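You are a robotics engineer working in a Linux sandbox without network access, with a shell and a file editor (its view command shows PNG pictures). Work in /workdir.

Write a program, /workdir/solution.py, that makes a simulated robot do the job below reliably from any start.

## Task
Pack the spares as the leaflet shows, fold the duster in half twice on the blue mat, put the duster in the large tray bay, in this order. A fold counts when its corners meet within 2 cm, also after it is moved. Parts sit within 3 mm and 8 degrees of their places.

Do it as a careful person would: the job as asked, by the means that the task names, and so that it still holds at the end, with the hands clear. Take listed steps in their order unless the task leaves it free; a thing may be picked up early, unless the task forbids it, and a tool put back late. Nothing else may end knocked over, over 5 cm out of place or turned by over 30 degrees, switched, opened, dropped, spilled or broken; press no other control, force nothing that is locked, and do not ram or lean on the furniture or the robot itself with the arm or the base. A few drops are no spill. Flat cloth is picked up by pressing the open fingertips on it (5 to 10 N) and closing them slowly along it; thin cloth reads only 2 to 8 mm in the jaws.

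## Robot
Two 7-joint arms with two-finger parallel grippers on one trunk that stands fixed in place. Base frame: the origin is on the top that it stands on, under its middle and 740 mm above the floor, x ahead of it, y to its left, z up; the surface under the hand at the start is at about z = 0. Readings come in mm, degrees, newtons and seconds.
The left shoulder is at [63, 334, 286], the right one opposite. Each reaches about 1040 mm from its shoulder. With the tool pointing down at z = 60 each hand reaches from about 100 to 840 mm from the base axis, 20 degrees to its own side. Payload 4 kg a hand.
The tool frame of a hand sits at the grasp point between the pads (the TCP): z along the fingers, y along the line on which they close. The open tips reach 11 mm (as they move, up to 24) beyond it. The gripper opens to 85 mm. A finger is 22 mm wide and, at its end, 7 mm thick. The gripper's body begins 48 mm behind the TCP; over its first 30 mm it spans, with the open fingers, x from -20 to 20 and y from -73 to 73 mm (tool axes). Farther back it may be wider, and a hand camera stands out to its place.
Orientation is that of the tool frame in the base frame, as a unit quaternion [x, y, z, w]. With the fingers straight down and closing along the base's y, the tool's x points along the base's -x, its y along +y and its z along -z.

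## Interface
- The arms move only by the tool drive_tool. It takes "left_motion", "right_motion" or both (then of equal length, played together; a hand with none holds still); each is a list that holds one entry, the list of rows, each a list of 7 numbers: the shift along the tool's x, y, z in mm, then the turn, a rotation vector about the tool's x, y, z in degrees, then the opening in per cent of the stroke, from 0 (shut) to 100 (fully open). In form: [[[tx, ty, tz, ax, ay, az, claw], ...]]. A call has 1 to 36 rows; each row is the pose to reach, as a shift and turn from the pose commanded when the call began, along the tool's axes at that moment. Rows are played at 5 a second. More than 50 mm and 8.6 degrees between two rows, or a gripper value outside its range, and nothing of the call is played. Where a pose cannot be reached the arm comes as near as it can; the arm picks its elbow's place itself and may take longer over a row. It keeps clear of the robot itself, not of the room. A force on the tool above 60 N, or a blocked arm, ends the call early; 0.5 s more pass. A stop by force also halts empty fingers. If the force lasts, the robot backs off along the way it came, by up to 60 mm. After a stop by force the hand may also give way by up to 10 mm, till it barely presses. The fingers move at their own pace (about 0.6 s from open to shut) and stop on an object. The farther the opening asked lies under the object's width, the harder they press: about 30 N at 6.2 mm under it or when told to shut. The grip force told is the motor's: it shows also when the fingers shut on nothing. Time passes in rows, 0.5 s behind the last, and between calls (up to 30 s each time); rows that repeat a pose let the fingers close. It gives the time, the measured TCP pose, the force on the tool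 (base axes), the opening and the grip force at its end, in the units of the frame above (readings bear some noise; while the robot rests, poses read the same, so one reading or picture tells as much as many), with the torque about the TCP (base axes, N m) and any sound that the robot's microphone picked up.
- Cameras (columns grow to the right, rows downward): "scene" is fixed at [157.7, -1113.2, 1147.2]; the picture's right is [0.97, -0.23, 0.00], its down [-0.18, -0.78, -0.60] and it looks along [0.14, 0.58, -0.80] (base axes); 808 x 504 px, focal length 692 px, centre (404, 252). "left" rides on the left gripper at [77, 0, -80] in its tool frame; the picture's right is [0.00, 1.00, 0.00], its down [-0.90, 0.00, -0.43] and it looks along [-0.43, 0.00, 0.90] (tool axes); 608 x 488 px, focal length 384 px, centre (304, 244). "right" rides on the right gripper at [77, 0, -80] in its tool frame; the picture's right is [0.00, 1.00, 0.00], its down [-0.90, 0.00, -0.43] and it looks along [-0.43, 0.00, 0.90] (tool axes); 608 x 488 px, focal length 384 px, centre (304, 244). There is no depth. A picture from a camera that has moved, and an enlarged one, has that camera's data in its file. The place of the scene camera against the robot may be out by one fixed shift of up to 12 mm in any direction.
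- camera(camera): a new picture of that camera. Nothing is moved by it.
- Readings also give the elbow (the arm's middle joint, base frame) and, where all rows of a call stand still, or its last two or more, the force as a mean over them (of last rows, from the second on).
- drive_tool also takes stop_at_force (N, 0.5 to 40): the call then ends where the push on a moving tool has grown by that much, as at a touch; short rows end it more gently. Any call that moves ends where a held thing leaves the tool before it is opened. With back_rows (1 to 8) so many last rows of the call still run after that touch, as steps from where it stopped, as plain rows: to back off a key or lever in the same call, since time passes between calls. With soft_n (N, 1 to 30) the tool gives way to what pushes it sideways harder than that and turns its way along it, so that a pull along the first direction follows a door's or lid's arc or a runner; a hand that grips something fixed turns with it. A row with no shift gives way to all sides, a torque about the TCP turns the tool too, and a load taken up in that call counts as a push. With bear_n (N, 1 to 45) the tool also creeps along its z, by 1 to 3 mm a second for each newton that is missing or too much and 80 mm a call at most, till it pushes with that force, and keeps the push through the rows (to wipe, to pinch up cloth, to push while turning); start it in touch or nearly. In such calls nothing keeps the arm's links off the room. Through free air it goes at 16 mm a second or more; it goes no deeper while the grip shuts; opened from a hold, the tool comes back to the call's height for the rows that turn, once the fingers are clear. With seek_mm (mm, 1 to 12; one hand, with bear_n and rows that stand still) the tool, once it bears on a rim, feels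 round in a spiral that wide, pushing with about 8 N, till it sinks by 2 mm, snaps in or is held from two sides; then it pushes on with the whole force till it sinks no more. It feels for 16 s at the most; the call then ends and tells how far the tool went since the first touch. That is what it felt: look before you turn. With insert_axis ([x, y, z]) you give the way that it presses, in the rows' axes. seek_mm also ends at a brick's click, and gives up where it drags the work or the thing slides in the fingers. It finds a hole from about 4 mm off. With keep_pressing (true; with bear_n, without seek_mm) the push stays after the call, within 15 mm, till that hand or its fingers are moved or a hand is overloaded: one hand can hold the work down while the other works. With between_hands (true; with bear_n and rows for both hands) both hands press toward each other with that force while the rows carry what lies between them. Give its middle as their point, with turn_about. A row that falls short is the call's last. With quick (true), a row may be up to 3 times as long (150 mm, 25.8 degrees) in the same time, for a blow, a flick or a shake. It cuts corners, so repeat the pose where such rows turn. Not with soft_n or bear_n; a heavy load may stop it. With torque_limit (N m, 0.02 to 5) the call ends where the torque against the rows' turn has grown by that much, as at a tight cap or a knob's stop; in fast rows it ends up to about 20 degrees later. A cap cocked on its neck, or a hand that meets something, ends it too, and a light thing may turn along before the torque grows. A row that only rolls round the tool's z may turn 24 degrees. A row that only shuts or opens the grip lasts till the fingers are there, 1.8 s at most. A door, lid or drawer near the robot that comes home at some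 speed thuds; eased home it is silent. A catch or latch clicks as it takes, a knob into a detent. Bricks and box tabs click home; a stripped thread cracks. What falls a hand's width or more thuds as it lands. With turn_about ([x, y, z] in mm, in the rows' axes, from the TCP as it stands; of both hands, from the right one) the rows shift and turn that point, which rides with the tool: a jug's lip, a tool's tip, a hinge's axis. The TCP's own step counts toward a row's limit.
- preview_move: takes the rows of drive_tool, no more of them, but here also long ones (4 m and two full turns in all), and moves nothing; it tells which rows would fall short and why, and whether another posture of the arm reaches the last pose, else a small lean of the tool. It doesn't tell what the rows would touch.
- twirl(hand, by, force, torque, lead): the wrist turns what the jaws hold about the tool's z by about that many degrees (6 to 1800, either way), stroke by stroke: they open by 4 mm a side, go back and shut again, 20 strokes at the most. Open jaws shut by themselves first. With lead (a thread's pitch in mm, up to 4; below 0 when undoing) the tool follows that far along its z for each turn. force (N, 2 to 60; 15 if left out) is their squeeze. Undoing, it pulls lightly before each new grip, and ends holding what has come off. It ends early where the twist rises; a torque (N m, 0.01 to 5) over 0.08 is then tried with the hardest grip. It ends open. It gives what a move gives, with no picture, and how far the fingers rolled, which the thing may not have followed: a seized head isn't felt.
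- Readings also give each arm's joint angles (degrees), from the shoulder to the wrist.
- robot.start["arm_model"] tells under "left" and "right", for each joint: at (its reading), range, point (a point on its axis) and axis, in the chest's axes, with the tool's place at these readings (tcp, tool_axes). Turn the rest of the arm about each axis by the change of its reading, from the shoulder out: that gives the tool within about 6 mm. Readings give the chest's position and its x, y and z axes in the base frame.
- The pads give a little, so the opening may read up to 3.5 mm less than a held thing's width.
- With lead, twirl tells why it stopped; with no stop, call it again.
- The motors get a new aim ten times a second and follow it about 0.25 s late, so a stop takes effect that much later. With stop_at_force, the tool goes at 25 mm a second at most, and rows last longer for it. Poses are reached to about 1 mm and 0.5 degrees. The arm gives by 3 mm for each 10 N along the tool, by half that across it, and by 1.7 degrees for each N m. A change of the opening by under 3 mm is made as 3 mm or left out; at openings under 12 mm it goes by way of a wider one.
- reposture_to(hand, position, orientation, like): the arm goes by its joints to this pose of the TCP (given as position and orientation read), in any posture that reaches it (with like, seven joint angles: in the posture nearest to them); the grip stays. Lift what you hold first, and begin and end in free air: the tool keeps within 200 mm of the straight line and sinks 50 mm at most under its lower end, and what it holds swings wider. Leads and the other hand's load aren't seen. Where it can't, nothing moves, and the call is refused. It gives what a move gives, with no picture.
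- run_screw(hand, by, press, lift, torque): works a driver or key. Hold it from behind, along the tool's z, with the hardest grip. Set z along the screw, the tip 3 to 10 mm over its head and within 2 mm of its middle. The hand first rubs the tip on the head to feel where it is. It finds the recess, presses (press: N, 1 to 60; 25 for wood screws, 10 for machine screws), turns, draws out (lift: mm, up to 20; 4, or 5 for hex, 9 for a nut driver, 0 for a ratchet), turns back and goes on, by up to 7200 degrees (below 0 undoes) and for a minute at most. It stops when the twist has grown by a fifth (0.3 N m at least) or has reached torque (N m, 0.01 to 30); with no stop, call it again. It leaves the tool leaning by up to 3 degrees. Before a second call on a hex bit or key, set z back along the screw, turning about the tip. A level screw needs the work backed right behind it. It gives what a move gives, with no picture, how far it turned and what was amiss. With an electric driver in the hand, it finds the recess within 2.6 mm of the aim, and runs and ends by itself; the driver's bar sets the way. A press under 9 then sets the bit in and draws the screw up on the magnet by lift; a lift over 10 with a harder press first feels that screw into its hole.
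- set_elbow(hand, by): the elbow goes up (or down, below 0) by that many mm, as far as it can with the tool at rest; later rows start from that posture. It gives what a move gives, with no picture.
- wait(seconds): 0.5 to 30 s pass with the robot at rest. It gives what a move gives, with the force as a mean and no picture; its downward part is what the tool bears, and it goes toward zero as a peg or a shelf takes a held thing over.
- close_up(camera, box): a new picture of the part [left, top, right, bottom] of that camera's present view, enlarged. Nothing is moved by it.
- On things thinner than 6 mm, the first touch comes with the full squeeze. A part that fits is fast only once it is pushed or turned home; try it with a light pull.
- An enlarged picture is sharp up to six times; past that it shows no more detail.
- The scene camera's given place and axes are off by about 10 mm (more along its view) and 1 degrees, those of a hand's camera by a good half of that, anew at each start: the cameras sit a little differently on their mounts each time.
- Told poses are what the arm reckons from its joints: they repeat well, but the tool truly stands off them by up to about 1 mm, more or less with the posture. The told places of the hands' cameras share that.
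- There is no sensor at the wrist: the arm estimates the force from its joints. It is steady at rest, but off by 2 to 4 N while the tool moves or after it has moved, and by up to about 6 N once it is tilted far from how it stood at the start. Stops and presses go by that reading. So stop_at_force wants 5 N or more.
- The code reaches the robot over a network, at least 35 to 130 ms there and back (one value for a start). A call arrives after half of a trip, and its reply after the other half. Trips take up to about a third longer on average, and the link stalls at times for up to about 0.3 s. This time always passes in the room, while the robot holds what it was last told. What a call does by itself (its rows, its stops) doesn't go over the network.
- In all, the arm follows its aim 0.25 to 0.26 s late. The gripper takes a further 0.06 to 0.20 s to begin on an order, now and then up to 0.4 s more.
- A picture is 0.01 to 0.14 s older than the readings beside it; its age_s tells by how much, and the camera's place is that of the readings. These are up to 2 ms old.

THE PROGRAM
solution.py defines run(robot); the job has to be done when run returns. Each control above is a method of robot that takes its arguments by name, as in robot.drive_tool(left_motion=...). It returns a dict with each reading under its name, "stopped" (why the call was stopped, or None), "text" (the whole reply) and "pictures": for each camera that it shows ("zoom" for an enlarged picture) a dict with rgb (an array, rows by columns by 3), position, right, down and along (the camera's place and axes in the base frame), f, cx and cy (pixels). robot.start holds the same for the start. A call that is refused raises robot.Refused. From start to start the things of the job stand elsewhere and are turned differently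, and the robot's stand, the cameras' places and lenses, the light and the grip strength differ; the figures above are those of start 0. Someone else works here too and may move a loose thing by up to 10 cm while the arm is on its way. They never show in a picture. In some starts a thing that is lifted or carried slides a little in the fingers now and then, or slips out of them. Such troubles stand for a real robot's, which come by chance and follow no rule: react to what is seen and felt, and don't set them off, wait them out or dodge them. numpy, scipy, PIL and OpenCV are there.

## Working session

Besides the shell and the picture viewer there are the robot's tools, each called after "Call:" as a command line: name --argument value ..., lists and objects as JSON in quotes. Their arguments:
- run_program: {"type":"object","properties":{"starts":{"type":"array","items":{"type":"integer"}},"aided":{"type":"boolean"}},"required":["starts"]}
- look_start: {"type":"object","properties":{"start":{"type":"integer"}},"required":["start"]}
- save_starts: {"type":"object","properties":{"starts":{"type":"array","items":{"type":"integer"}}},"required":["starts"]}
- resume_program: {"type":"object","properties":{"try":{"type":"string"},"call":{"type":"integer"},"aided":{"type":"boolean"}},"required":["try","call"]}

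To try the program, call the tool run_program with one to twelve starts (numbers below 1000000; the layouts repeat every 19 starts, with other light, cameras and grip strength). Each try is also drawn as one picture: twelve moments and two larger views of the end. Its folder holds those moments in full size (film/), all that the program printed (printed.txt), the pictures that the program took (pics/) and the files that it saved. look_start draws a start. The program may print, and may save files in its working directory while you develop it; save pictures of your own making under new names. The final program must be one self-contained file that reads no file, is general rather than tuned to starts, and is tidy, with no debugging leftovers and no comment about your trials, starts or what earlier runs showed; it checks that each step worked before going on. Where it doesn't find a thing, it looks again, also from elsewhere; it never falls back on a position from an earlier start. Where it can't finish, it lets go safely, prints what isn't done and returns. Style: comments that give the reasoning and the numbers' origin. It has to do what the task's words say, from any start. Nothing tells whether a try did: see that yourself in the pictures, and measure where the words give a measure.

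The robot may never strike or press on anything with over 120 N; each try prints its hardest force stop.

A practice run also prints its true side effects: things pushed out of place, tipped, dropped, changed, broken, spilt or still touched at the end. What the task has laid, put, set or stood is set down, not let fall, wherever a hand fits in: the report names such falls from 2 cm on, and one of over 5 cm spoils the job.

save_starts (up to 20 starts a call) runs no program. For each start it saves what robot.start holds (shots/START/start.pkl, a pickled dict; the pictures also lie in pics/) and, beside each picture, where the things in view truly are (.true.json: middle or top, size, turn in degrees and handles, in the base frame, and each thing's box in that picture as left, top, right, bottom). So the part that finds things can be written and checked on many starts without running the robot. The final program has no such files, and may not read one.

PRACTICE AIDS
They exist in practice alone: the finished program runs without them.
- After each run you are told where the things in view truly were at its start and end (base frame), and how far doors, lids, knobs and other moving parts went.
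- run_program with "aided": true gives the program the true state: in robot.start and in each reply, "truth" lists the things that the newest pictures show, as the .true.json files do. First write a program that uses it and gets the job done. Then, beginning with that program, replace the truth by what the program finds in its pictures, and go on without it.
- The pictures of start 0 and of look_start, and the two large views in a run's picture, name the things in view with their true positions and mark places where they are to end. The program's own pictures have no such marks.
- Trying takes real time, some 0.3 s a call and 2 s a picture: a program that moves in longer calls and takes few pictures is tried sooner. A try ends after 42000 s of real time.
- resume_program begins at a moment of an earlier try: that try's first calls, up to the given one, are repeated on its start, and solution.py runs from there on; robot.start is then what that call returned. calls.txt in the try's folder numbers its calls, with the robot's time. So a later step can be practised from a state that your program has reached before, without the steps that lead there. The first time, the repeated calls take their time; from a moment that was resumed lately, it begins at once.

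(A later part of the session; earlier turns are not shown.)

```bash
cd /workdir; cat dev/t.sh; cat dev/tiles.py; cat dev/shots.py; cat dev/ex.py | head -40; cut -c1-150 runs/143_start1/log.txt | grep -v "held\|pinched" | head -80
```

```text
#!/bin/bash
# t.sh glob [regex]: cloth log lines
for r in /workdir/runs/$1; do echo "== ${r##*/}"; grep -E "${2:-truth|measure|held|askew|no pat|raised|shove|shut|hung|open|turned|!!}" $r/log.txt | grep -v '!! [a-z]* F \[[^]]*\]\( right F [^]]*\]\)\?$' | sed -E "s/  */ /g; s/\[ /[/g; s/ \]/]/g; s/([0-9][0-9])\.[0-9]* /\1 /g; s/\.[0-9]*\]/]/g" | cut -c1-${3:-150}; done
import sys,glob
from PIL import Image
# tiles.py scale cols glob.. : one row (or more) per run
sc,cols=float(sys.argv[1]),int(sys.argv[2]); rows=[]
for pat in sys.argv[3:]:
    pat,_,sl=pat.partition('@')
    for f in sorted(glob.glob(f'/workdir/runs/{pat}/tiles.png')):
        im=Image.open(f); ts=[im.crop((i,0,i+210,230)) for i in range(0,im.size[0],210)]
        if sl: ts=eval(f'ts[{sl}]')
        rows+=[ts[i:i+cols] for i in range(0,len(ts),cols)]
W=max(map(len,rows)); M=Image.new('RGB',(210*W,230*len(rows)))
for r,ts in enumerate(rows):
    for c,t in enumerate(ts): M.paste(t,(210*c,230*r))
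M.resize((int(M.size[0]*sc),int(M.size[1]*sc)),Image.LANCZOS).save('/workdir/tmp/m.png')
import sys,glob
from PIL import Image
sc,cols=float(sys.argv[1]),int(sys.argv[2]); rows=[]
for pat in sys.argv[3:]:
    pat,_,sl=pat.partition('@')
    for f in sorted(glob.glob(f'/workdir/runs/{pat}/shots.png')):
        im=Image.open(f); ts=[im.crop((i,0,i+320,240)) for i in range(0,im.size[0],320)]
        if sl: ts=eval(f'ts[{sl}]')
        rows+=[ts[i:i+cols] for i in range(0,len(ts),cols)]
W=max(map(len,rows)); M=Image.new('RGB',(320*W,240*len(rows)))
for r,ts in enumerate(rows):
    for c,t in enumerate(ts): M.paste(t,(320*c,240*r))
M.resize((int(M.size[0]*sc),int(M.size[1]*sc)),Image.LANCZOS).save('/workdir/tmp/m.png')
"""dev: experiment helpers"""
import sys,os,re; sys.path.insert(0,'/workdir/dev')
import dv, cl, main, numpy as np, cv2
from main import *
from PIL import Image
def variant(vs,first):
    return vs[(int(re.search(r'runs/(\d+)_',os.getcwd()).group(1))-first)%len(vs)]
SHOTS=[]
def keep(im,text='',size=(320,240)):
    im=cv2.resize(np.clip(im,0,255).astype(np.uint8),size,interpolation=cv2.INTER_AREA)
    cv2.putText(im,text,(2,12),0,.45,(255,255,255),1,cv2.LINE_AA); SHOTS.append(im)
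    Image.fromarray(np.hstack(SHOTS)).save('shots.png')
def zoom(b,hand,target,half,text=''):
    pic=b.robot.camera(camera=hand)['pictures'][hand] if not hasattr(b,'_v') else None
    v=View(pic,b.mount[hand]); x,y=v.project(target); s=half*v.f/np.linalg.norm(target-v.place)
    box=[int(max(x-s*4/3,0)),int(max(y-s,0)),int(min(x+s*4/3,607)),int(min(y+s,487))]
    r=b.robot.close_up(camera=hand,box=box); keep(r['pictures']['zoom']['rgb'],text); return r
def truth(b,r=None):
    r=r or b.robot.camera(camera='scene')
    t=next((t for t in r.get('truth',[]) if t['name']=='duster'),None)
    if not t or 'own_corners' not in t: return None
    C=np.array(t['own_corners']); return np.c_[b.mat.local(C),C[:,2]]
def show(C): return 'none' if C is None else ' '.join(','.join(str(int(round(x))) for x in c) for c in C)+f' |{cl.spread_of(C):.0f}'
def setup(robot,run,call):
    b=dv.restore(robot,run,call); a=b.arms
    for h in HANDS: a.aim[h]=a.measured(h,135).but(gap=a.width(h) if a.width(h)>12 else 0)
    return b,Folder(b),a,b.mat
def hem_at(o,p,inward):
    f=Frame(p,bearing(inward)); x,y=f.local(o.points).T
    m=(abs(y)<11)&(abs(x)<45); return f(np.median(x[m]),0,CLOTH_TOP)
def shove2(b,hem,inward,yaw,G,roll,force,out=8,hand='right',step=4):
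    a=b.arms; w=G+out; yaw=135+wrap(yaw-135)
    g=Pose.of_tips(hem+(G-w/2)*inward,yaw,roll*inward,w)
    way=heading(yaw)*np.sign(heading(yaw)@(SHOULDER[hand]-hem))
    for _ in range(3): g=Pose.of_tips(hem+(G-w/2)*inward,yaw,Pose(g.place,yaw,roll*inward).eased(hand,way).lean,w)
    a.go(**{hand:g.shifted(60*UP)}); a.go(15.,**{hand:g.shifted(12*UP)}); a.touch(hand,21)
    gaps=[w,w,w,*np.arange(w-step,12.5,-step),0,0,0]
    a.play({hand:[a.aim[hand].shifted(inward*(w-max(x,8))/2).but(gap=x) for x in gaps]},bear_n=force)
    return g,w
def unshove(b,g,w,inward,hand='right'):
[15] calibrated right [ -1.5  -3.8 -13.3  -0.    0.    0.3] 23 0.15 [ 353.5 -401.2    0. ] -45.3
[28] calibrated left [-1.9 -3.2 -2.5  0.7 -0.1  0.3] 186 0.14 [ 123.1 -165.9    0. ] -44.85
[31]  truth -40,-62,16 37,-18,5 52,-3,18 -15,102,4 |167 0.24
[31]  flat? 0.22 [120.5 189.8  99.7 150.3] [ 3.5 27.6 22.7 11.9] 30.81 0.33
[31]  flat? 0.22 [120.5 189.8  99.7 150.3] [ 3.5 27.6 22.7 11.9] 30.81 0.33
[32]  drag left [-22.7 -16.8] 52.78
[42]  truth -105,142,34 -96,148,22 14,119,8 -105,148,4 |124 0.18
[42]  tail [ -9.5 124.3] 140.66 0
[49]   !! left F [13.1 16.1  2.4] right F [-12.6 -13.   -2.9]
[50]   taut 140.57 stop -0.63
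[51]   !! left F [11.6  8.6  2.6] right F [-10.   -8.1  -1.1]
[52]   !! left F [12.8  6.8  9.4] right F [-18.1  -9.3   5.7]
[52]   !! short ('l', [9.0, 1.0, 5.0]) ('r', [-7.0, -14.0, -6.0])
[52]   singly left 6.8
[53]   !! right hand out of reach, approached as far as the arm can: row 1 (row 1: the arm can't take that pose from this posture; short by 0.0 mm and
[54]   !! short ('r', [15.0, 11.0, -4.0])
[56]   !! short ('l', [-14.0, -6.0, -4.0])
[60]  truth -105,141,34 -99,133,35 15,105,4 -92,131,4 |129 0.17
[60]  tail [ 13.2 138.3] 98.21 0
[68]   taut 253.51 stop 2.76
[77]  truth -125,149,56 -71,44,5 155,183,9 -26,64,4 |287 0.39
[77]  flat? 0.4 [3668.1  196.2  304.3 4007.7] [3677.1   19.1   17.4   35.3] 29.02 0.68
[77]  flat? 0.4 [3668.1  196.2  304.3 4007.7] [3677.1   19.1   17.4   35.3] 29.02 0.68
[83]  truth -137,150,52 -58,66,15 155,183,9 -40,73,14 |297 0.36
[84]  drag left [-37.3 103.4] 104.73
[94]  truth -56,97,4 -134,166,16 21,63,10 -125,165,28 |186 0.27
[94]  tail [ 1.1 77.5] 120.23 2.5
[102]   taut 180.47 stop 1.77
[109]  truth -87,23,4 -36,167,24 164,184,26 -21,183,40 |299 0.37
[109]  flat? 0.37 [ 68.5 120.4 431.2 336.9] [  3.4   6.2   3.2 117.1] 44.25 0.57
[109]  flat? 0.37 [ 68.5 120.4 431.2 336.9] [  3.4   6.2   3.2 117.1] 44.25 0.57
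[110]  drag left [-104.3   63.1] 156.3
[120]  truth -126,168,4 -35,151,4 162,113,4 14,204,2 |293 0.29
[120]  tail [147.  127.4] 84.57 0
[134]  truth -130,158,6 -32,32,8 165,195,6 -42,102,4 |297 0.4
[134]  flat? 0.4 [244.2 239.6 294.8 147.3] [ 5.3 32.9  1.4 43.5] 14.5 0.73
[134]  flat? 0.4 [244.2 239.6 294.8 147.3] [ 5.3 32.9  1.4 43.5] 14.5 0.73
[140]  truth -134,164,12 -6,68,13 165,195,6 -43,104,4 |300 0.38
[141]  drag left [-17.3 109.4] 147.89
[150]  truth -64,199,3 -139,165,23 56,174,15 -159,180,20 |216 0.22
[150]  tail [ 31.9 165.4] 135.8 0
[158]   taut 183.36 stop 1.14
[165]  truth -60,83,7 -40,266,1 167,192,30 -64,209,15 |253 0.42
[165]  flat? 0.41 [ 60.7 160.7 324.6 234.4] [ 4.8  8.3 43.7  1.5] 38.53 0.61
[165]  flat? 0.41 [ 60.7 160.7 324.6 234.4] [ 4.8  8.3 43.7  1.5] 38.53 0.61
[171]  truth -60,83,5 -40,266,1 167,190,30 -63,211,15 |252 0.4
[172]  drag left [-72.7  97.5] 149.82
[182]  truth -130,150,6 -2,149,4 38,41,4 -12,181,16 |200 0.24
[182]  tail [17.7 69.2] 115.54 6.5
[190]   taut 221.41 stop 0.57
[197]  truth -87,149,6 -8,54,19 189,192,4 1,104,12 |279 0.38
[197]  flat? 0.39 [361.1 168.8  72.3 225. ] [34.6 16.   3.3  3.1] 16.02 0.7
[197]  flat? 0.39 [361.1 168.8  72.3 225. ] [34.6 16.   3.3  3.1] 16.02 0.7
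[203]  truth -78,155,6 12,83,14 191,192,5 -4,116,4 |271 0.33
[204]  drag left [  4.1 125.3] 141.76
[214]  truth -101,117,4 -138,157,24 24,83,10 -147,181,12 |197 0.28
[214]  tail [ 4.4 94.9] 112.35 0
[222]   taut 192.49 stop 2.34
[229]  truth -82,45,4 -51,151,8 157,165,34 -57,185,11 |269 0.35
[229]  flat? 0.34 [ 34.6 146.2 331.5 265.9] [ 5.   8.2 13.3 19.3] 16.67 0.53
[229]  flat? 0.34 [ 34.6 146.2 331.5 265.9] [ 5.   8.2 13.3 19.3] 16.67 0.53
[230]  drag left [-95.8  72.4] 152.82
[240]  truth -134,150,11 -13,119,4 106,132,4 -41,151,15 |241 0.31
[240]  tail [ 99.4 137.3] 164.64 0
[248]   taut 270 None 3.47
[255]  truth -140,146,5 2,72,19 179,166,11 -44,110,13 |320 0.37
[255]  flat? 0.38 [424.3 209.   34.6 252.5] [33.3 63.8  1.   5.3] 23.56 0.65
[255]  flat? 0.38 [424.3 209.   34.6 252.5] [33.3 63.8  1.   5.3] 23.56 0.65
[256]  drag left [ -6.5 107.8] 132.96
[266]  truth -182,129,4 -131,163,32 19,98,17 -181,166,20 |211 0.21
[266]  tail [  0.8 117.2] 79.87 0
[275]   taut 162.58 stop 1.77
[282]  truth -121,35,4 -17,171,25 168,197,15 -69,178,15 |331 0.37
[282]  flat? 0.36 [ 94.2 165.6 352.5 189.4] [ 0.3 10.1 30.6  3.9] 19.23 0.58
[282]  flat? 0.36 [ 94.2 165.6 352.5 189.4] [ 0.3 10.1 30.6  3.9] 19.23 0.58
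[283]  drag left [-110.2   72.4] 126.78
[293]  truth -155,166,10 -8,119,4 146,171,4 -25,163,15 |301 0.32
[293]  tail [118.8 154.7] 161.65 0
[301]   taut 270 None 3.75
[308]  truth -134,163,7 -10,57,19 179,195,6 -10,105,14 |314 0.41
```

```bash
cd /workdir; cut -c1-150 runs/143_start14/log.txt | grep -v "held\|pinched" | head -90; ls runs/143_start14 runs/143_start14/pics | head -80 | tr '\n' ' '
```

```text
[14] calibrated right [ 1.6 -0.2 21.4  0.4 -0.3 -0.4] 23 0.19 [ 355.6 -402.8    0. ] -44.8
[27] calibrated left [ 1.6  1.1  2.6 -0.3 -0.3  0.2] 218 0.11 [ 124.7 -165.     0. ] -45.03
[30]  truth -40,-64,16 37,-20,5 52,-5,18 -15,101,4 |167 0.24
[30]  flat? 0.22 [178.  105.8 165.3 132. ] [31.8 29.1 24.8  3.2] 33.21 0.3
[30]  flat? 0.22 [178.  105.8 165.3 132. ] [31.8 29.1 24.8  3.2] 33.21 0.3
[31]  drag left [ 2.6 58.9] 56.43
[41]  truth -68,44,35 57,82,5 -31,118,4 -189,127,10 |250 0.34
[41]  tail [40.6 83.6] 153.87 6.5
[49]   taut 256.06 stop 4.52
[56]  truth -57,59,6 132,212,13 -24,30,4 -163,131,18 |306 0.46
[56]  flat? 0.46 [304.4  75.5 260.2 256.6] [12.5  0.4 46.4  2.3] 19.75 0.78
[56]  flat? 0.46 [304.4  75.5 260.2 256.6] [12.5  0.4 46.4  2.3] 19.75 0.78
[62]  truth -58,99,5 135,217,9 -24,30,4 -155,136,11 |302 0.53
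[63]  pair 2.78 0.85 0.35 0 0 [-17.2  52. ] [125.2 200.8] 186 179 0
[79]  truth 59,190,5 145,-53,20 -90,-57,4 -84,183,4 |329 0.78
[79]  flat? 0.8 [216.1 260.7 236.8 259. ] [ 0.5 18.9  3.5  0.7] 13.3 0.88
[79]  flat? 0.8 [216.1 260.7 236.8 259. ] [ 0.5 18.9  3.5  0.7] 13.3 0.88
[80]  cannot 2.07 [109.4 189.1] [130.4 -31.8]
[81]  pair 1.96 0.74 0.7 30 0 [-94.1 163.4] [-85.5 -33. ] 39 50 13
[98]  truth -95,202,2 180,198,12 178,-65,4 -74,-54,4 |382 0.97
[100]  truth -95,202,2 180,198,12 178,-65,4 -74,-54,4 |382 0.97
[100]  flat? 1 [274.9 275.2 266.3 268.7] [ 5.2  2.  17.1  3.3] 13.41 0.95
[106]   smoothed -95,202,2 180,198,12 178,-65,4 -75,-53,4 |382
[108]  truth -95,202,2 180,198,12 178,-65,4 -75,-53,4 |382 0.97
[108]  flat? 1 [275.4 277.3 267.4 267.1] [ 3.9  2.6 18.   3. ] 12.37 0.95
[108]  flat? 1 [275.4 277.3 267.4 267.1] [ 3.9  2.6 18.   3. ] 12.37 0.95
[109]  pair 2.81 0.85 0.77 0 0 [-76.1 195.3] [162.1 191.2] 134 133 0
[122]  truth -92,205,2 181,194,4 185,-58,4 -76,-47,4 |382 0.96
[124]  truth -92,205,2 181,194,4 185,-58,4 -76,-47,4 |382 0.96
[124]  flat? 1 [275.1 268.3 274.9 265.4] [13.1  3.9 14.4  3. ] 11.27 0.93
[130]   smoothed -93,205,2 179,208,2 185,-58,4 -76,-47,4 |383
[136]   smoothed -93,205,2 179,208,2 185,-58,4 -75,-47,4 |383
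[138]  truth -93,205,2 179,208,2 185,-58,4 -75,-47,4 |383 0.98
[138]  flat? 1.01 [273.9 268.8 275.2 271.8] [ 8.   3.5 15.4  3.5] 10.76 0.95
[160]  truth -93,208,1 179,210,3 187,-59,4 -76,-49,4 |387 0.98
[160]  flat? 1.02 [274.6 271.5 275.3 270.8] [ 3.4  3.2 14.3  1.6] 9.5 0.96
[161]  pair 2.43 0.86 0.84 30 0 [-35.8 -56.7] [176.6 -51.9] 136 135 26.5
[177]  truth -115,204,2 161,196,16 156,-59,5 -99,-47,4 |378 0.97
[177]  flat? 1.01 [276.9 273.  273.  268.2] [ 5.2  2.5 19.1  7.6] 14.78 0.95
[183]   smoothed -127,184,5 149,179,16 132,-77,6 -111,-59,12 |368
[185]  truth -127,184,5 149,179,16 132,-77,6 -111,-59,12 |368 0.94
[185]  flat? 0.97 [275.1 272.1 252.7 268. ] [ 9.   5.1 16.3  3.7] 10.7 0.94
[185]  flat? 0.97 [275.1 272.1 252.7 268. ] [ 9.   5.1 16.3  3.7] 10.7 0.94
[186]  pair 2.81 0.85 0.75 0 0 [-106.6  180.2] [131.1 173.3] 138 131 0
[202]  truth -110,205,2 159,202,12 151,-67,4 -109,-44,4 |377 0.98
[202]  flat? 1.01 [272.  270.3 274.4 276.6] [ 2.4  6.2 15.9  7.5] 10.66 0.95
[208]   smoothed -136,182,4 138,174,12 117,-88,4 -130,-62,4 |370
[210]  truth -136,182,4 138,174,12 117,-88,4 -130,-62,4 |370 0.96
[210]  flat? 1 [272.2 272.  268.3 271.8] [ 4.8  7.1 17.3  8.2] 11.78 0.95
[210]  flat? 1 [272.2 272.  268.3 271.8] [ 4.8  7.1 17.3  8.2] 11.78 0.95
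[211]  pair 2.63 0.83 0.8 0 0 [-118.2  177. ] [119.3 167.4] 141 131 0
[227]  truth -113,211,1 159,202,13 146,-70,4 -113,-42,4 |382 0.99
[227]  flat? 1.03 [275.4 272.4 275.1 276.4] [ 1.4  5.9 15.7  4.1] 10.91 0.96
[233]   smoothed -135,189,4 139,177,13 117,-85,4 -131,-56,6 |372
[235]  truth -135,189,4 139,177,13 117,-85,4 -131,-56,6 |372 0.97
[235]  flat? 1 [272.6 272.6 271.5 272.2] [ 4.5  5.6 17.2  7.9] 11.64 0.96
[235]  flat? 1 [272.6 272.6 271.5 272.2] [ 4.5  5.6 17.2  7.9] 11.64 0.96
[236]  pair 2.14 0.83 0.81 0 30 [-115.5  185.5] [ 86.  176.6] 137 126 0
[252]  truth -102,206,1 166,214,8 171,-57,4 -89,-45,4 |379 0.97
[252]  flat? 1.01 [267.7 271.3 274.8 275. ] [ 3.5  5.9 15.7  4. ] 10.91 0.95
[258]   smoothed -124,190,4 151,191,14 147,-74,4 -102,-61,6 |378
[260]  truth -124,190,4 151,191,14 147,-74,4 -102,-61,6 |378 0.97
[260]  flat? 1.01 [272.9 274.  270.9 270.5] [ 3.9  2.7 17.1  6.4] 11.22 0.96
[260]  flat? 1.01 [272.9 274.  270.9 270.5] [ 3.9  2.7 17.1  6.4] 11.22 0.96
[261]  pair 2.48 0.85 0.78 30 0 [-74.6 -73.9] [139.7 -67.7] 137 140 34.5
[277]  truth -102,200,1 173,195,14 159,-60,7 -96,-47,4 |368 0.96
[277]  flat? 1 [273.7 266.4 276.2 268.8] [ 8.9  2.3 18.6  3.9] 12.71 0.95
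[283]   smoothed -123,188,4 152,172,13 131,-82,7 -116,-63,4 |371
[285]  truth -123,188,4 152,172,13 131,-82,7 -116,-63,4 |371 0.97
[285]  flat? 1 [272.4 276.4 271.2 265.5] [ 4.7  4.4 17.5  7.3] 11.55 0.95
[285]  flat? 1 [272.4 276.4 271.2 265.5] [ 4.7  4.4 17.5  7.3] 11.55 0.95
[286]  pair 3.24 0.85 0.8 0 0 [-104.1  183.1] [133.2 166.3] 134 129 0
runs/143_start14: bench.pkl calls.txt film film.png joints.txt log.txt looks.pkl pics printed.txt solution.py tiles.png  runs/143_start14/pics: 000_left.json 000_left.png 000_right.json 000_right.png 000_scene.json 000_scene.png 005_right.json 005_right.png 008_right.json 008_right.png 010_right.json 010_right.png 012_right.json 012_right.png 015_right.json 015_right.png 018_right.json 018_right.png 022_left.json 022_left.png 024_left.json 024_left.png 026_left.json 026_left.png 029_left.json 029_left.png 031_left.json 031_left.png 034_left.json 034_left.png 038_left.json 038_left.png 053_right.json 053_right.png 073_left.json 073_left.png 080_left.json 080_left.png 101_left.json 101_left.png 124_left.json 124_left.png 127_left.json 127_left.png 133_scene.json 133_scene.png 135_left.json 135_left.png 151_left.json 151_left.png 153_left.json 153_left.png 159_scene.json 159_scene.png 165_scene.json 165_scene.png 167_left.json 167_left.png 191_left.json 191_left.png 211_left.json 211_left.png 217_scene.json 217_scene.png 219_left.json 219_left.png 
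```

```bash
cd /workdir; python3 dev/tiles.py 0.8 9 '143_start1' '143_start14@:9' ; cat dev/cl.py | head -60; for s in 0 2 3 4 5 6 7 13; do echo "== $s: $(grep -E '^\[[0-9]+\]  (drag|pair|FLAT)|smoothed' runs/143_start$s/log.txt | awk '{printf "%s%s ", $2, ($2=="FLAT"?$3:"")}' | cut -c1-200)"; done
```

```text
"""dev: tiles of every duster outline with truth, choices"""
import sys; sys.path.insert(0,'/workdir/dev')
import dv, pickle, numpy as np, cv2; from dv import main
from main import *
from PIL import Image
TILES=[]; DATA=[]; TRUTH=[None]; MAT=[None]
def px(p):
    u,v=MAT[0].local(p).T; return np.stack([(290-v)*.5,(250-u)*.5],-1).round().astype(int)
def tile(view):
    m=MAT[0]; u,v=np.meshgrid(250-np.arange(230)*2.,290-np.arange(210)*2.,indexing='ij')
    if m.local(view.place)[0]>260: u=u+220; v=v-120
    q=view.project(m(u,v,5)).astype(np.float32)
    return np.ascontiguousarray(np.clip(cv2.remap(view.rgb,q[...,0],q[...,1],cv2.INTER_LINEAR),0,255).astype(np.uint8))
def save():
    if TILES: Image.fromarray(np.hstack(TILES)).save('tiles.png')
    pickle.dump(DATA,open('looks.pkl','wb'))
_look=Bench.look
def look(s,hand,pose=None):
    if pose is not None: s.arms.go(**{hand:pose})
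    r=s.robot.camera(camera=hand); TRUTH[0]=next((t for t in r.get('truth',[]) if t['name']=='duster'),None)
    return View(r['pictures'][hand],s.mount[hand],s.white[hand])
Bench.look=look
def spread_of(C): return max(np.linalg.norm(a-b) for a in C for b in C)
_view_of=Folder.view_of
_view_tail=Folder.view_tail
def view_of(s,hand=None,place=None,height=None):
    o=_view_of(s,hand,place,height) if hand else _view_tail(s); MAT[0]=s.mat; t=tile(o.view); T=TRUTH[0]; C=None
    if T and 'own_corners' in T:
        C=np.array(T['own_corners']); main.log(' truth',' '.join(','.join(str(int(round(x))) for x in c) for c in np.c_[s.mat.local(C),C[:,2]]),f'|{spread_of(C):.0f}',T['lies_open'])
        for p in px(C+(s.mat.u*-220+s.mat.v*120)*(s.mat.local(o.view.place)[0]>260)): cv2.circle(t,tuple(map(int,p)),2,(0,255,0),-1)
    cv2.putText(t,f"{dv.start_no()}:{dv.CALLS[0]} {o.area/729:.0f}%",(2,11),0,.4,(255,255,255),1,cv2.LINE_AA)
    TILES.append(t); DATA.append((dv.CALLS[0],C,T and T.get('lies_open'),list(s.sure),list(s.used))); save()
    return o
Folder.view_of=view_of; Folder.view_tail=view_of
_pinch=Folder.pinch
def pinch(s,grips,*a,**k):
    if TILES:
        for h,g in grips.items():
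            c=g.place+g.turn.apply(22*UP); d=heading(g.yaw+90)*g.gap/2
            cv2.line(TILES[-1],*[tuple(map(int,px(c+k*d))) for k in(1,-1)],(0,255,255) if h=='left' else (255,0,255),1)
        save()
    return _pinch(s,grips,*a,**k)
Folder.pinch=pinch
== 0: drag pair pair pair pair FLAT388 smoothed 
== 2: drag pair drag pair FLAT368 smoothed 
== 3: drag pair pair pair pair pair pair FLAT543 smoothed 
== 4: drag pair drag pair pair pair pair FLAT527 smoothed 
== 5: drag pair pair smoothed FLAT286 smoothed 
== 6: drag pair pair smoothed FLAT309 smoothed 
== 7: drag pair pair pair pair FLAT366 smoothed 
== 13: drag pair pair pair pair pair pair pair FLAT510 smoothed 
```

View /workdir/tmp/m.png

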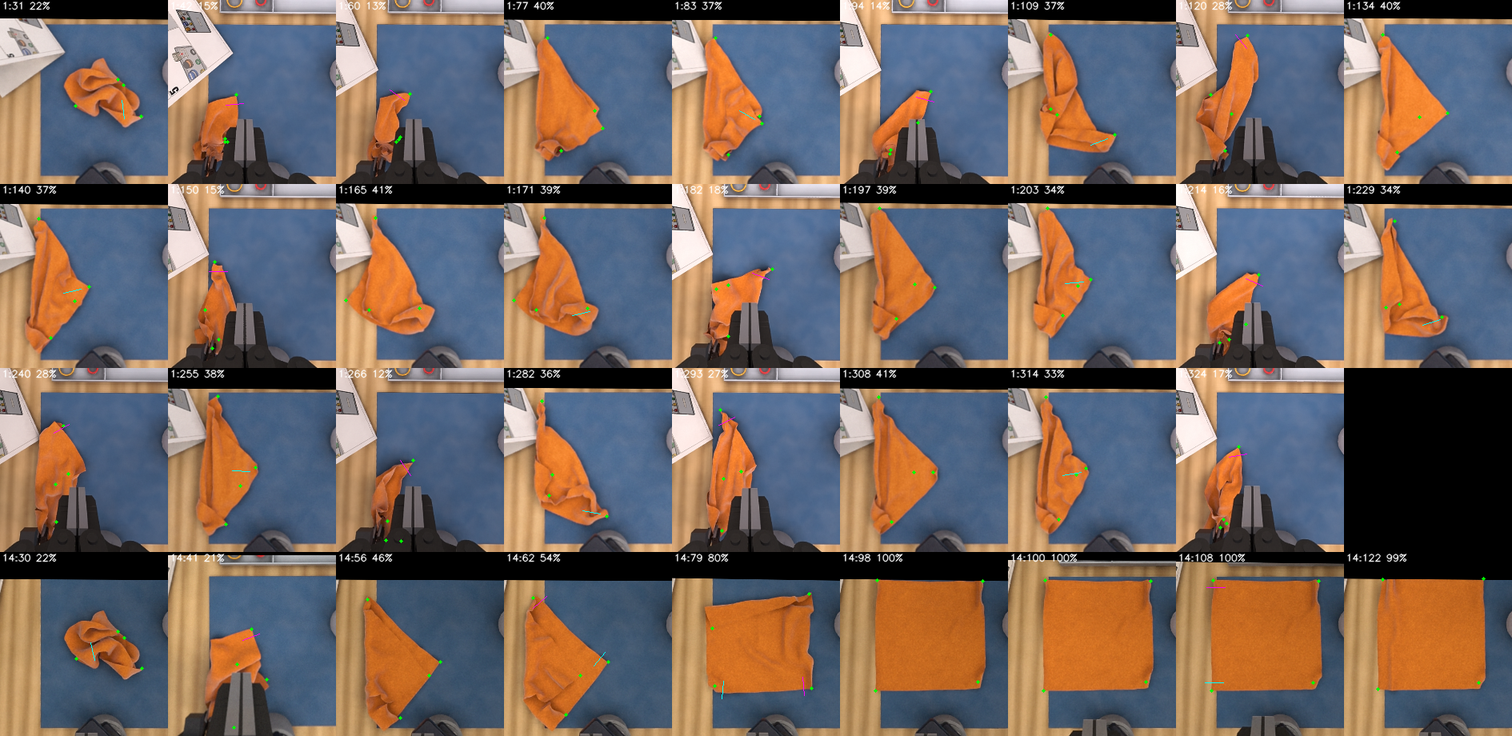

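```bash
cd /workdir
python3 - <<'E'
import re,numpy as np,glob
for s in (0,2,3,4,5,6,7,13):
    L=open(f'runs/143_start{s}/log.txt').read().split('\n')
    i=next(k for k,l in enumerate(L) if 'FLAT' in l)
    def C(l): return np.array([[float(x) for x in t.split(',')] for t in re.findall(r'-?\d+,-?\d+,-?\d+',l)])
    F=C(L[i]) # near-right(B r), far-right (T r), far-left, near-left
    d1=np.linalg.norm(F[1,:2]-F[3,:2]); d2=np.linalg.norm(F[0,:2]-F[2,:2])
    H=[C(l) for l in L[i:] if ' corner' in l][:1]
    T=[C(l) for l in L[i:] if ' truth' in l][:1]
    def off(H): return f'right {(H[1]-H[0]).tolist()} left {(H[2]-H[3]).tolist()}'
    print(s,F[:,2],'shear',round((d1-d2)/2**.5,1),'| raw',off(T[0]),'| dressed',off(H[0]))
    print('   ',[l[:70] for l in L[i:] if ' corner' in l][:2])
E
```

```text
0 [11.  5.  1.  4.] shear -0.5 | raw right [0.0, -10.0, -5.0] left [-2.0, -1.0, -1.0] | dressed right [0.0, 10.0, 2.0] left [0.0, 1.0, 1.0]
    ['[189]   corner 0 [167.9 157.2] [170.  156.4] 170,148,4 170,158,6 -105,', '[191]   corner 1 [-102.4  156.6] [-104.9  154.1] 170,148,4 170,158,6 -']
2 [4. 4. 5. 4.] shear 12.4 | raw right [-4.0, -16.0, 1.0] left [-2.0, -1.0, 0.0] | dressed right [2.0, 19.0, -2.0] left [1.0, 3.0, 1.0]
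    ['[186]   corner 0 [170.7 160.7] [169.3 162.8] 167,146,6 169,165,4 -106,', '[188]   corner 1 [-104.1  157.7] [-105.1  155.7] 167,146,6 169,165,4 -']
3 [ 4. 17. 10. 16.] shear -16.5 | raw right [-17.0, -10.0, 6.0] left [2.0, -6.0, 20.0] | dressed right [-18.0, -9.0, 6.0] left [-3.0, -4.0, 12.0]
    ['[252]   corner 0 [160.3 146.1] [166.5 150.1] 168,151,12 150,142,18 -11', '[254]   corner 1 [-108.5  150.6] [-106.3  157.1] 168,151,12 150,142,18']
4 [10.  5.  1.  4.] shear 9.5 | raw right [-6.0, -19.0, 6.0] left [10.0, -6.0, 2.0] | dressed right [9.0, 31.0, -4.0] left [0.0, 19.0, -2.0]
    ['[245]   corner 0 [173.2 155.1] [172.2 156.4] 162,126,10 171,157,6 -100', '[247]   corner 1 [-96.8 158.7] [-96.3 159.4] 162,126,10 171,157,6 -100']
5 [4. 5. 1. 4.] shear 5.1 | raw right [-5.0, -4.0, -7.0] left [-8.0, -5.0, 1.0] | dressed right [4.0, 5.0, 6.0] left [6.0, 5.0, 0.0]
    ['[149]   corner 0 [171.3 158.2] [170.6 159.5] 169,152,5 173,157,11 -99,', '[151]   corner 1 [-99.3 159.9] [-105.4  156. ] 169,152,5 173,157,11 -9']
6 [ 6.  4.  1. 16.] shear -9.9 | raw right [-273.0, -3.0, 13.0] left [-258.0, -1.0, 0.0] | dressed right [2.0, 4.0, 1.0] left [-4.0, 0.0, 2.0]
    ['[159]   corner 0 [166.2 158.4] [168.1 156.8] 169,154,4 171,158,5 -105,', '[161]   corner 1 [-105.5  156.1] [-106.4  155.6] 169,154,4 171,158,5 -']
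7 [4. 1. 1. 4.] shear -12.4 | raw right [270.0, 0.0, -14.0] left [272.0, 9.0, -12.0] | dressed right [-12.0, 3.0, 0.0] left [-10.0, 2.0, 2.0]
    ['[174]   corner 0 [165.2 156.2] [175.8 154. ] 174,153,4 162,156,4 -109,', '[176]   corner 1 [-106.9  159.4] [-105.7  159.7] 174,153,4 162,156,4 -']
13 [4. 1. 5. 6.] shear 3.0 | raw right [-272.0, -4.0, 12.0] left [-275.0, -1.0, 4.0] | dressed right [2.0, 3.0, 1.0] left [3.0, 0.0, 9.0]
    ['[232]   corner 0 [165.3 160.9] [167.3 159.9] 165,157,4 167,160,5 -107,', '[234]   corner 1 [-108.2  157.1] [-109.1  156. ] 165,157,4 167,160,5 -']
```

```bash
cd /workdir; for s in 0 2 5 6 7 13; do echo "== $s"; awk '/FLAT/{f=1} f' runs/143_start$s/log.txt | grep -E "corner 1|raised|held [0-9.]+ -?[0-9]+,|turned|smoothed|shoved" | head -8 | sed -E 's/\[[-0-9. ]+\] \[[-0-9. ]+\]//' | cut -c1-100; done; echo; grep -E "state|clamped" runs/153_start5/log.txt | cut -c1-100 | tail -14
```

```text
== 0
[191]   corner 1  170,148,4 170,158,6 -105,158,8 -105,157,7 |275
[199]   shoved 50 0.99 3.1 3.1
[201]   raised 3.1 0 113,144,38 114,155,51 -98,162,8 -105,157,8 |223
[203]   held 3.1 -50,142,23 -57,154,33 -98,162,9 -105,156,8 |59
[206]   turned -76,146,26 -101,156,22 -98,162,8 -105,157,6 |37
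[220]   smoothed -87,155,20 -105,156,19 -98,162,7 -105,157,6 |23
[229]   corner 1  -87,156,19 -107,156,17 -98,162,7 -105,157,6 |22
[236]   shoved 60 1.06 6.7 3.9
== 2
[188]   corner 1  167,146,6 169,165,4 -106,161,9 -107,158,8 |276
[196]   shoved 50 0.89 6.5 6.1
[199]   shoved 59 0.89 6.5 6.5
[202]   shoved 66 0.89 3.6 3.2
[204]   raised 3.2 0 94,134,43 105,162,61 -100,164,8 -107,158,9 |218
[206]   held 3.2 -34,132,26 -47,166,28 -100,164,8 -107,158,9 |80
[209]   turned -60,150,23 -97,164,22 -100,166,8 -107,158,8 |50
[223]   smoothed -79,160,18 -102,166,10 -100,166,8 -107,158,8 |30
== 5
[151]   corner 1  169,152,5 173,157,11 -99,159,9 -105,154,9 |278
[159]   shoved 50 0.79 6.4 6.4
[162]   shoved 59 0.79 3.2 3.2
[164]   raised 3.2 0 96,146,47 102,153,48 -97,160,9 -105,154,10 |211
[166]   held 3.2 -49,147,28 -51,155,28 -97,160,9 -105,154,10 |59
[169]   turned -81,149,21 -104,153,16 -99,161,9 -105,154,9 |27
[183]   smoothed -83,158,16 -101,155,11 -98,160,9 -105,154,9 |23
[192]   corner 1  -83,159,17 -101,157,9 -98,160,8 -106,155,9 |24
== 6
[161]   corner 1  169,154,4 171,158,5 -105,156,6 -101,156,4 |276
[169]   shoved 50 0.59 8.2 7.1
[172]   shoved 59 0.59 3.7 3.1
[174]   raised 3.1 0 96,150,40 98,155,47 -99,160,6 -101,156,4 |203
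[176]   held 3.1 -41,150,26 -49,155,29 -99,160,6 -101,156,4 |64
[179]   turned -64,155,25 -100,154,21 -99,161,7 -101,156,4 |42
[193]   smoothed -100,160,23 -104,161,12 -99,161,4 -101,157,4 |19
[202]   corner 1  -94,164,18 -105,162,9 -99,161,4 -101,157,4 |17
== 7
[176]   corner 1  174,153,4 162,156,4 -109,158,9 -99,156,7 |283
[184]   shoved 50 0.89 4.7 3.1
[186]   raised 3.1 0 122,137,53 125,144,52 -107,159,10 -99,156,7 |235
[188]   held 3.1 -56,139,35 -54,146,36 -107,159,11 -99,156,8 |59
[191]   turned -103,156,30 -108,155,23 -112,158,5 -99,156,4 |27
[205]   smoothed -109,161,19 -112,160,18 -112,158,5 -99,156,4 |19
[214]   corner 1  -109,164,18 -112,161,16 -112,158,5 -99,156,4 |19
[222]   shoved 60 1.26 5.9 5.5
== 13
[234]   corner 1  165,157,4 167,160,5 -107,156,15 -110,156,6 |277
[242]   shoved 50 1.49 8 7.2
[245]   shoved 59 1.49 8.8 8.8
[248]   shoved 66 1.49 6.4 6
[250]   raised 3.6 0 78,137,67 80,156,69 -98,162,14 -110,156,6 |200
[252]   held 3.2 -65,136,35 -65,155,42 -98,162,13 -110,156,5 |58
[255]   turned -99,143,10 -108,154,21 -101,162,10 -111,157,4 |20
[269]   smoothed -104,155,9 -116,154,16 -100,163,9 -111,157,4 |20

[129]   state arched 163,-47,4 165,218,6 -108,209,1 -103,-64,4 |389
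[132]   state lip 168,-54,4 165,218,6 -108,209,1 -103,-64,4 |389
[149]   state half 166,159,6 171,160,13 -102,159,9 -108,154,10 |279
[153]   state down 166,159,7 171,160,14 -102,159,9 -108,154,10 |279
[154]   clamped 0.36 5.6
[155]   state shut 162,146,4 131,153,37 -99,160,9 -107,154,11 |269
[157]   state up 48,145,81 1,143,100 -100,159,9 -107,154,11 |171
[158]   state up 48,145,80 1,143,100 -100,159,9 -107,154,11 |170
[160]   state over -65,142,42 -116,142,34 -101,158,9 -109,154,10 |55
[161]   state over -65,142,42 -116,142,34 -101,158,9 -109,154,10 |55
[165]   state turned -108,164,21 -125,160,4 -102,159,8 -108,154,8 |24
```

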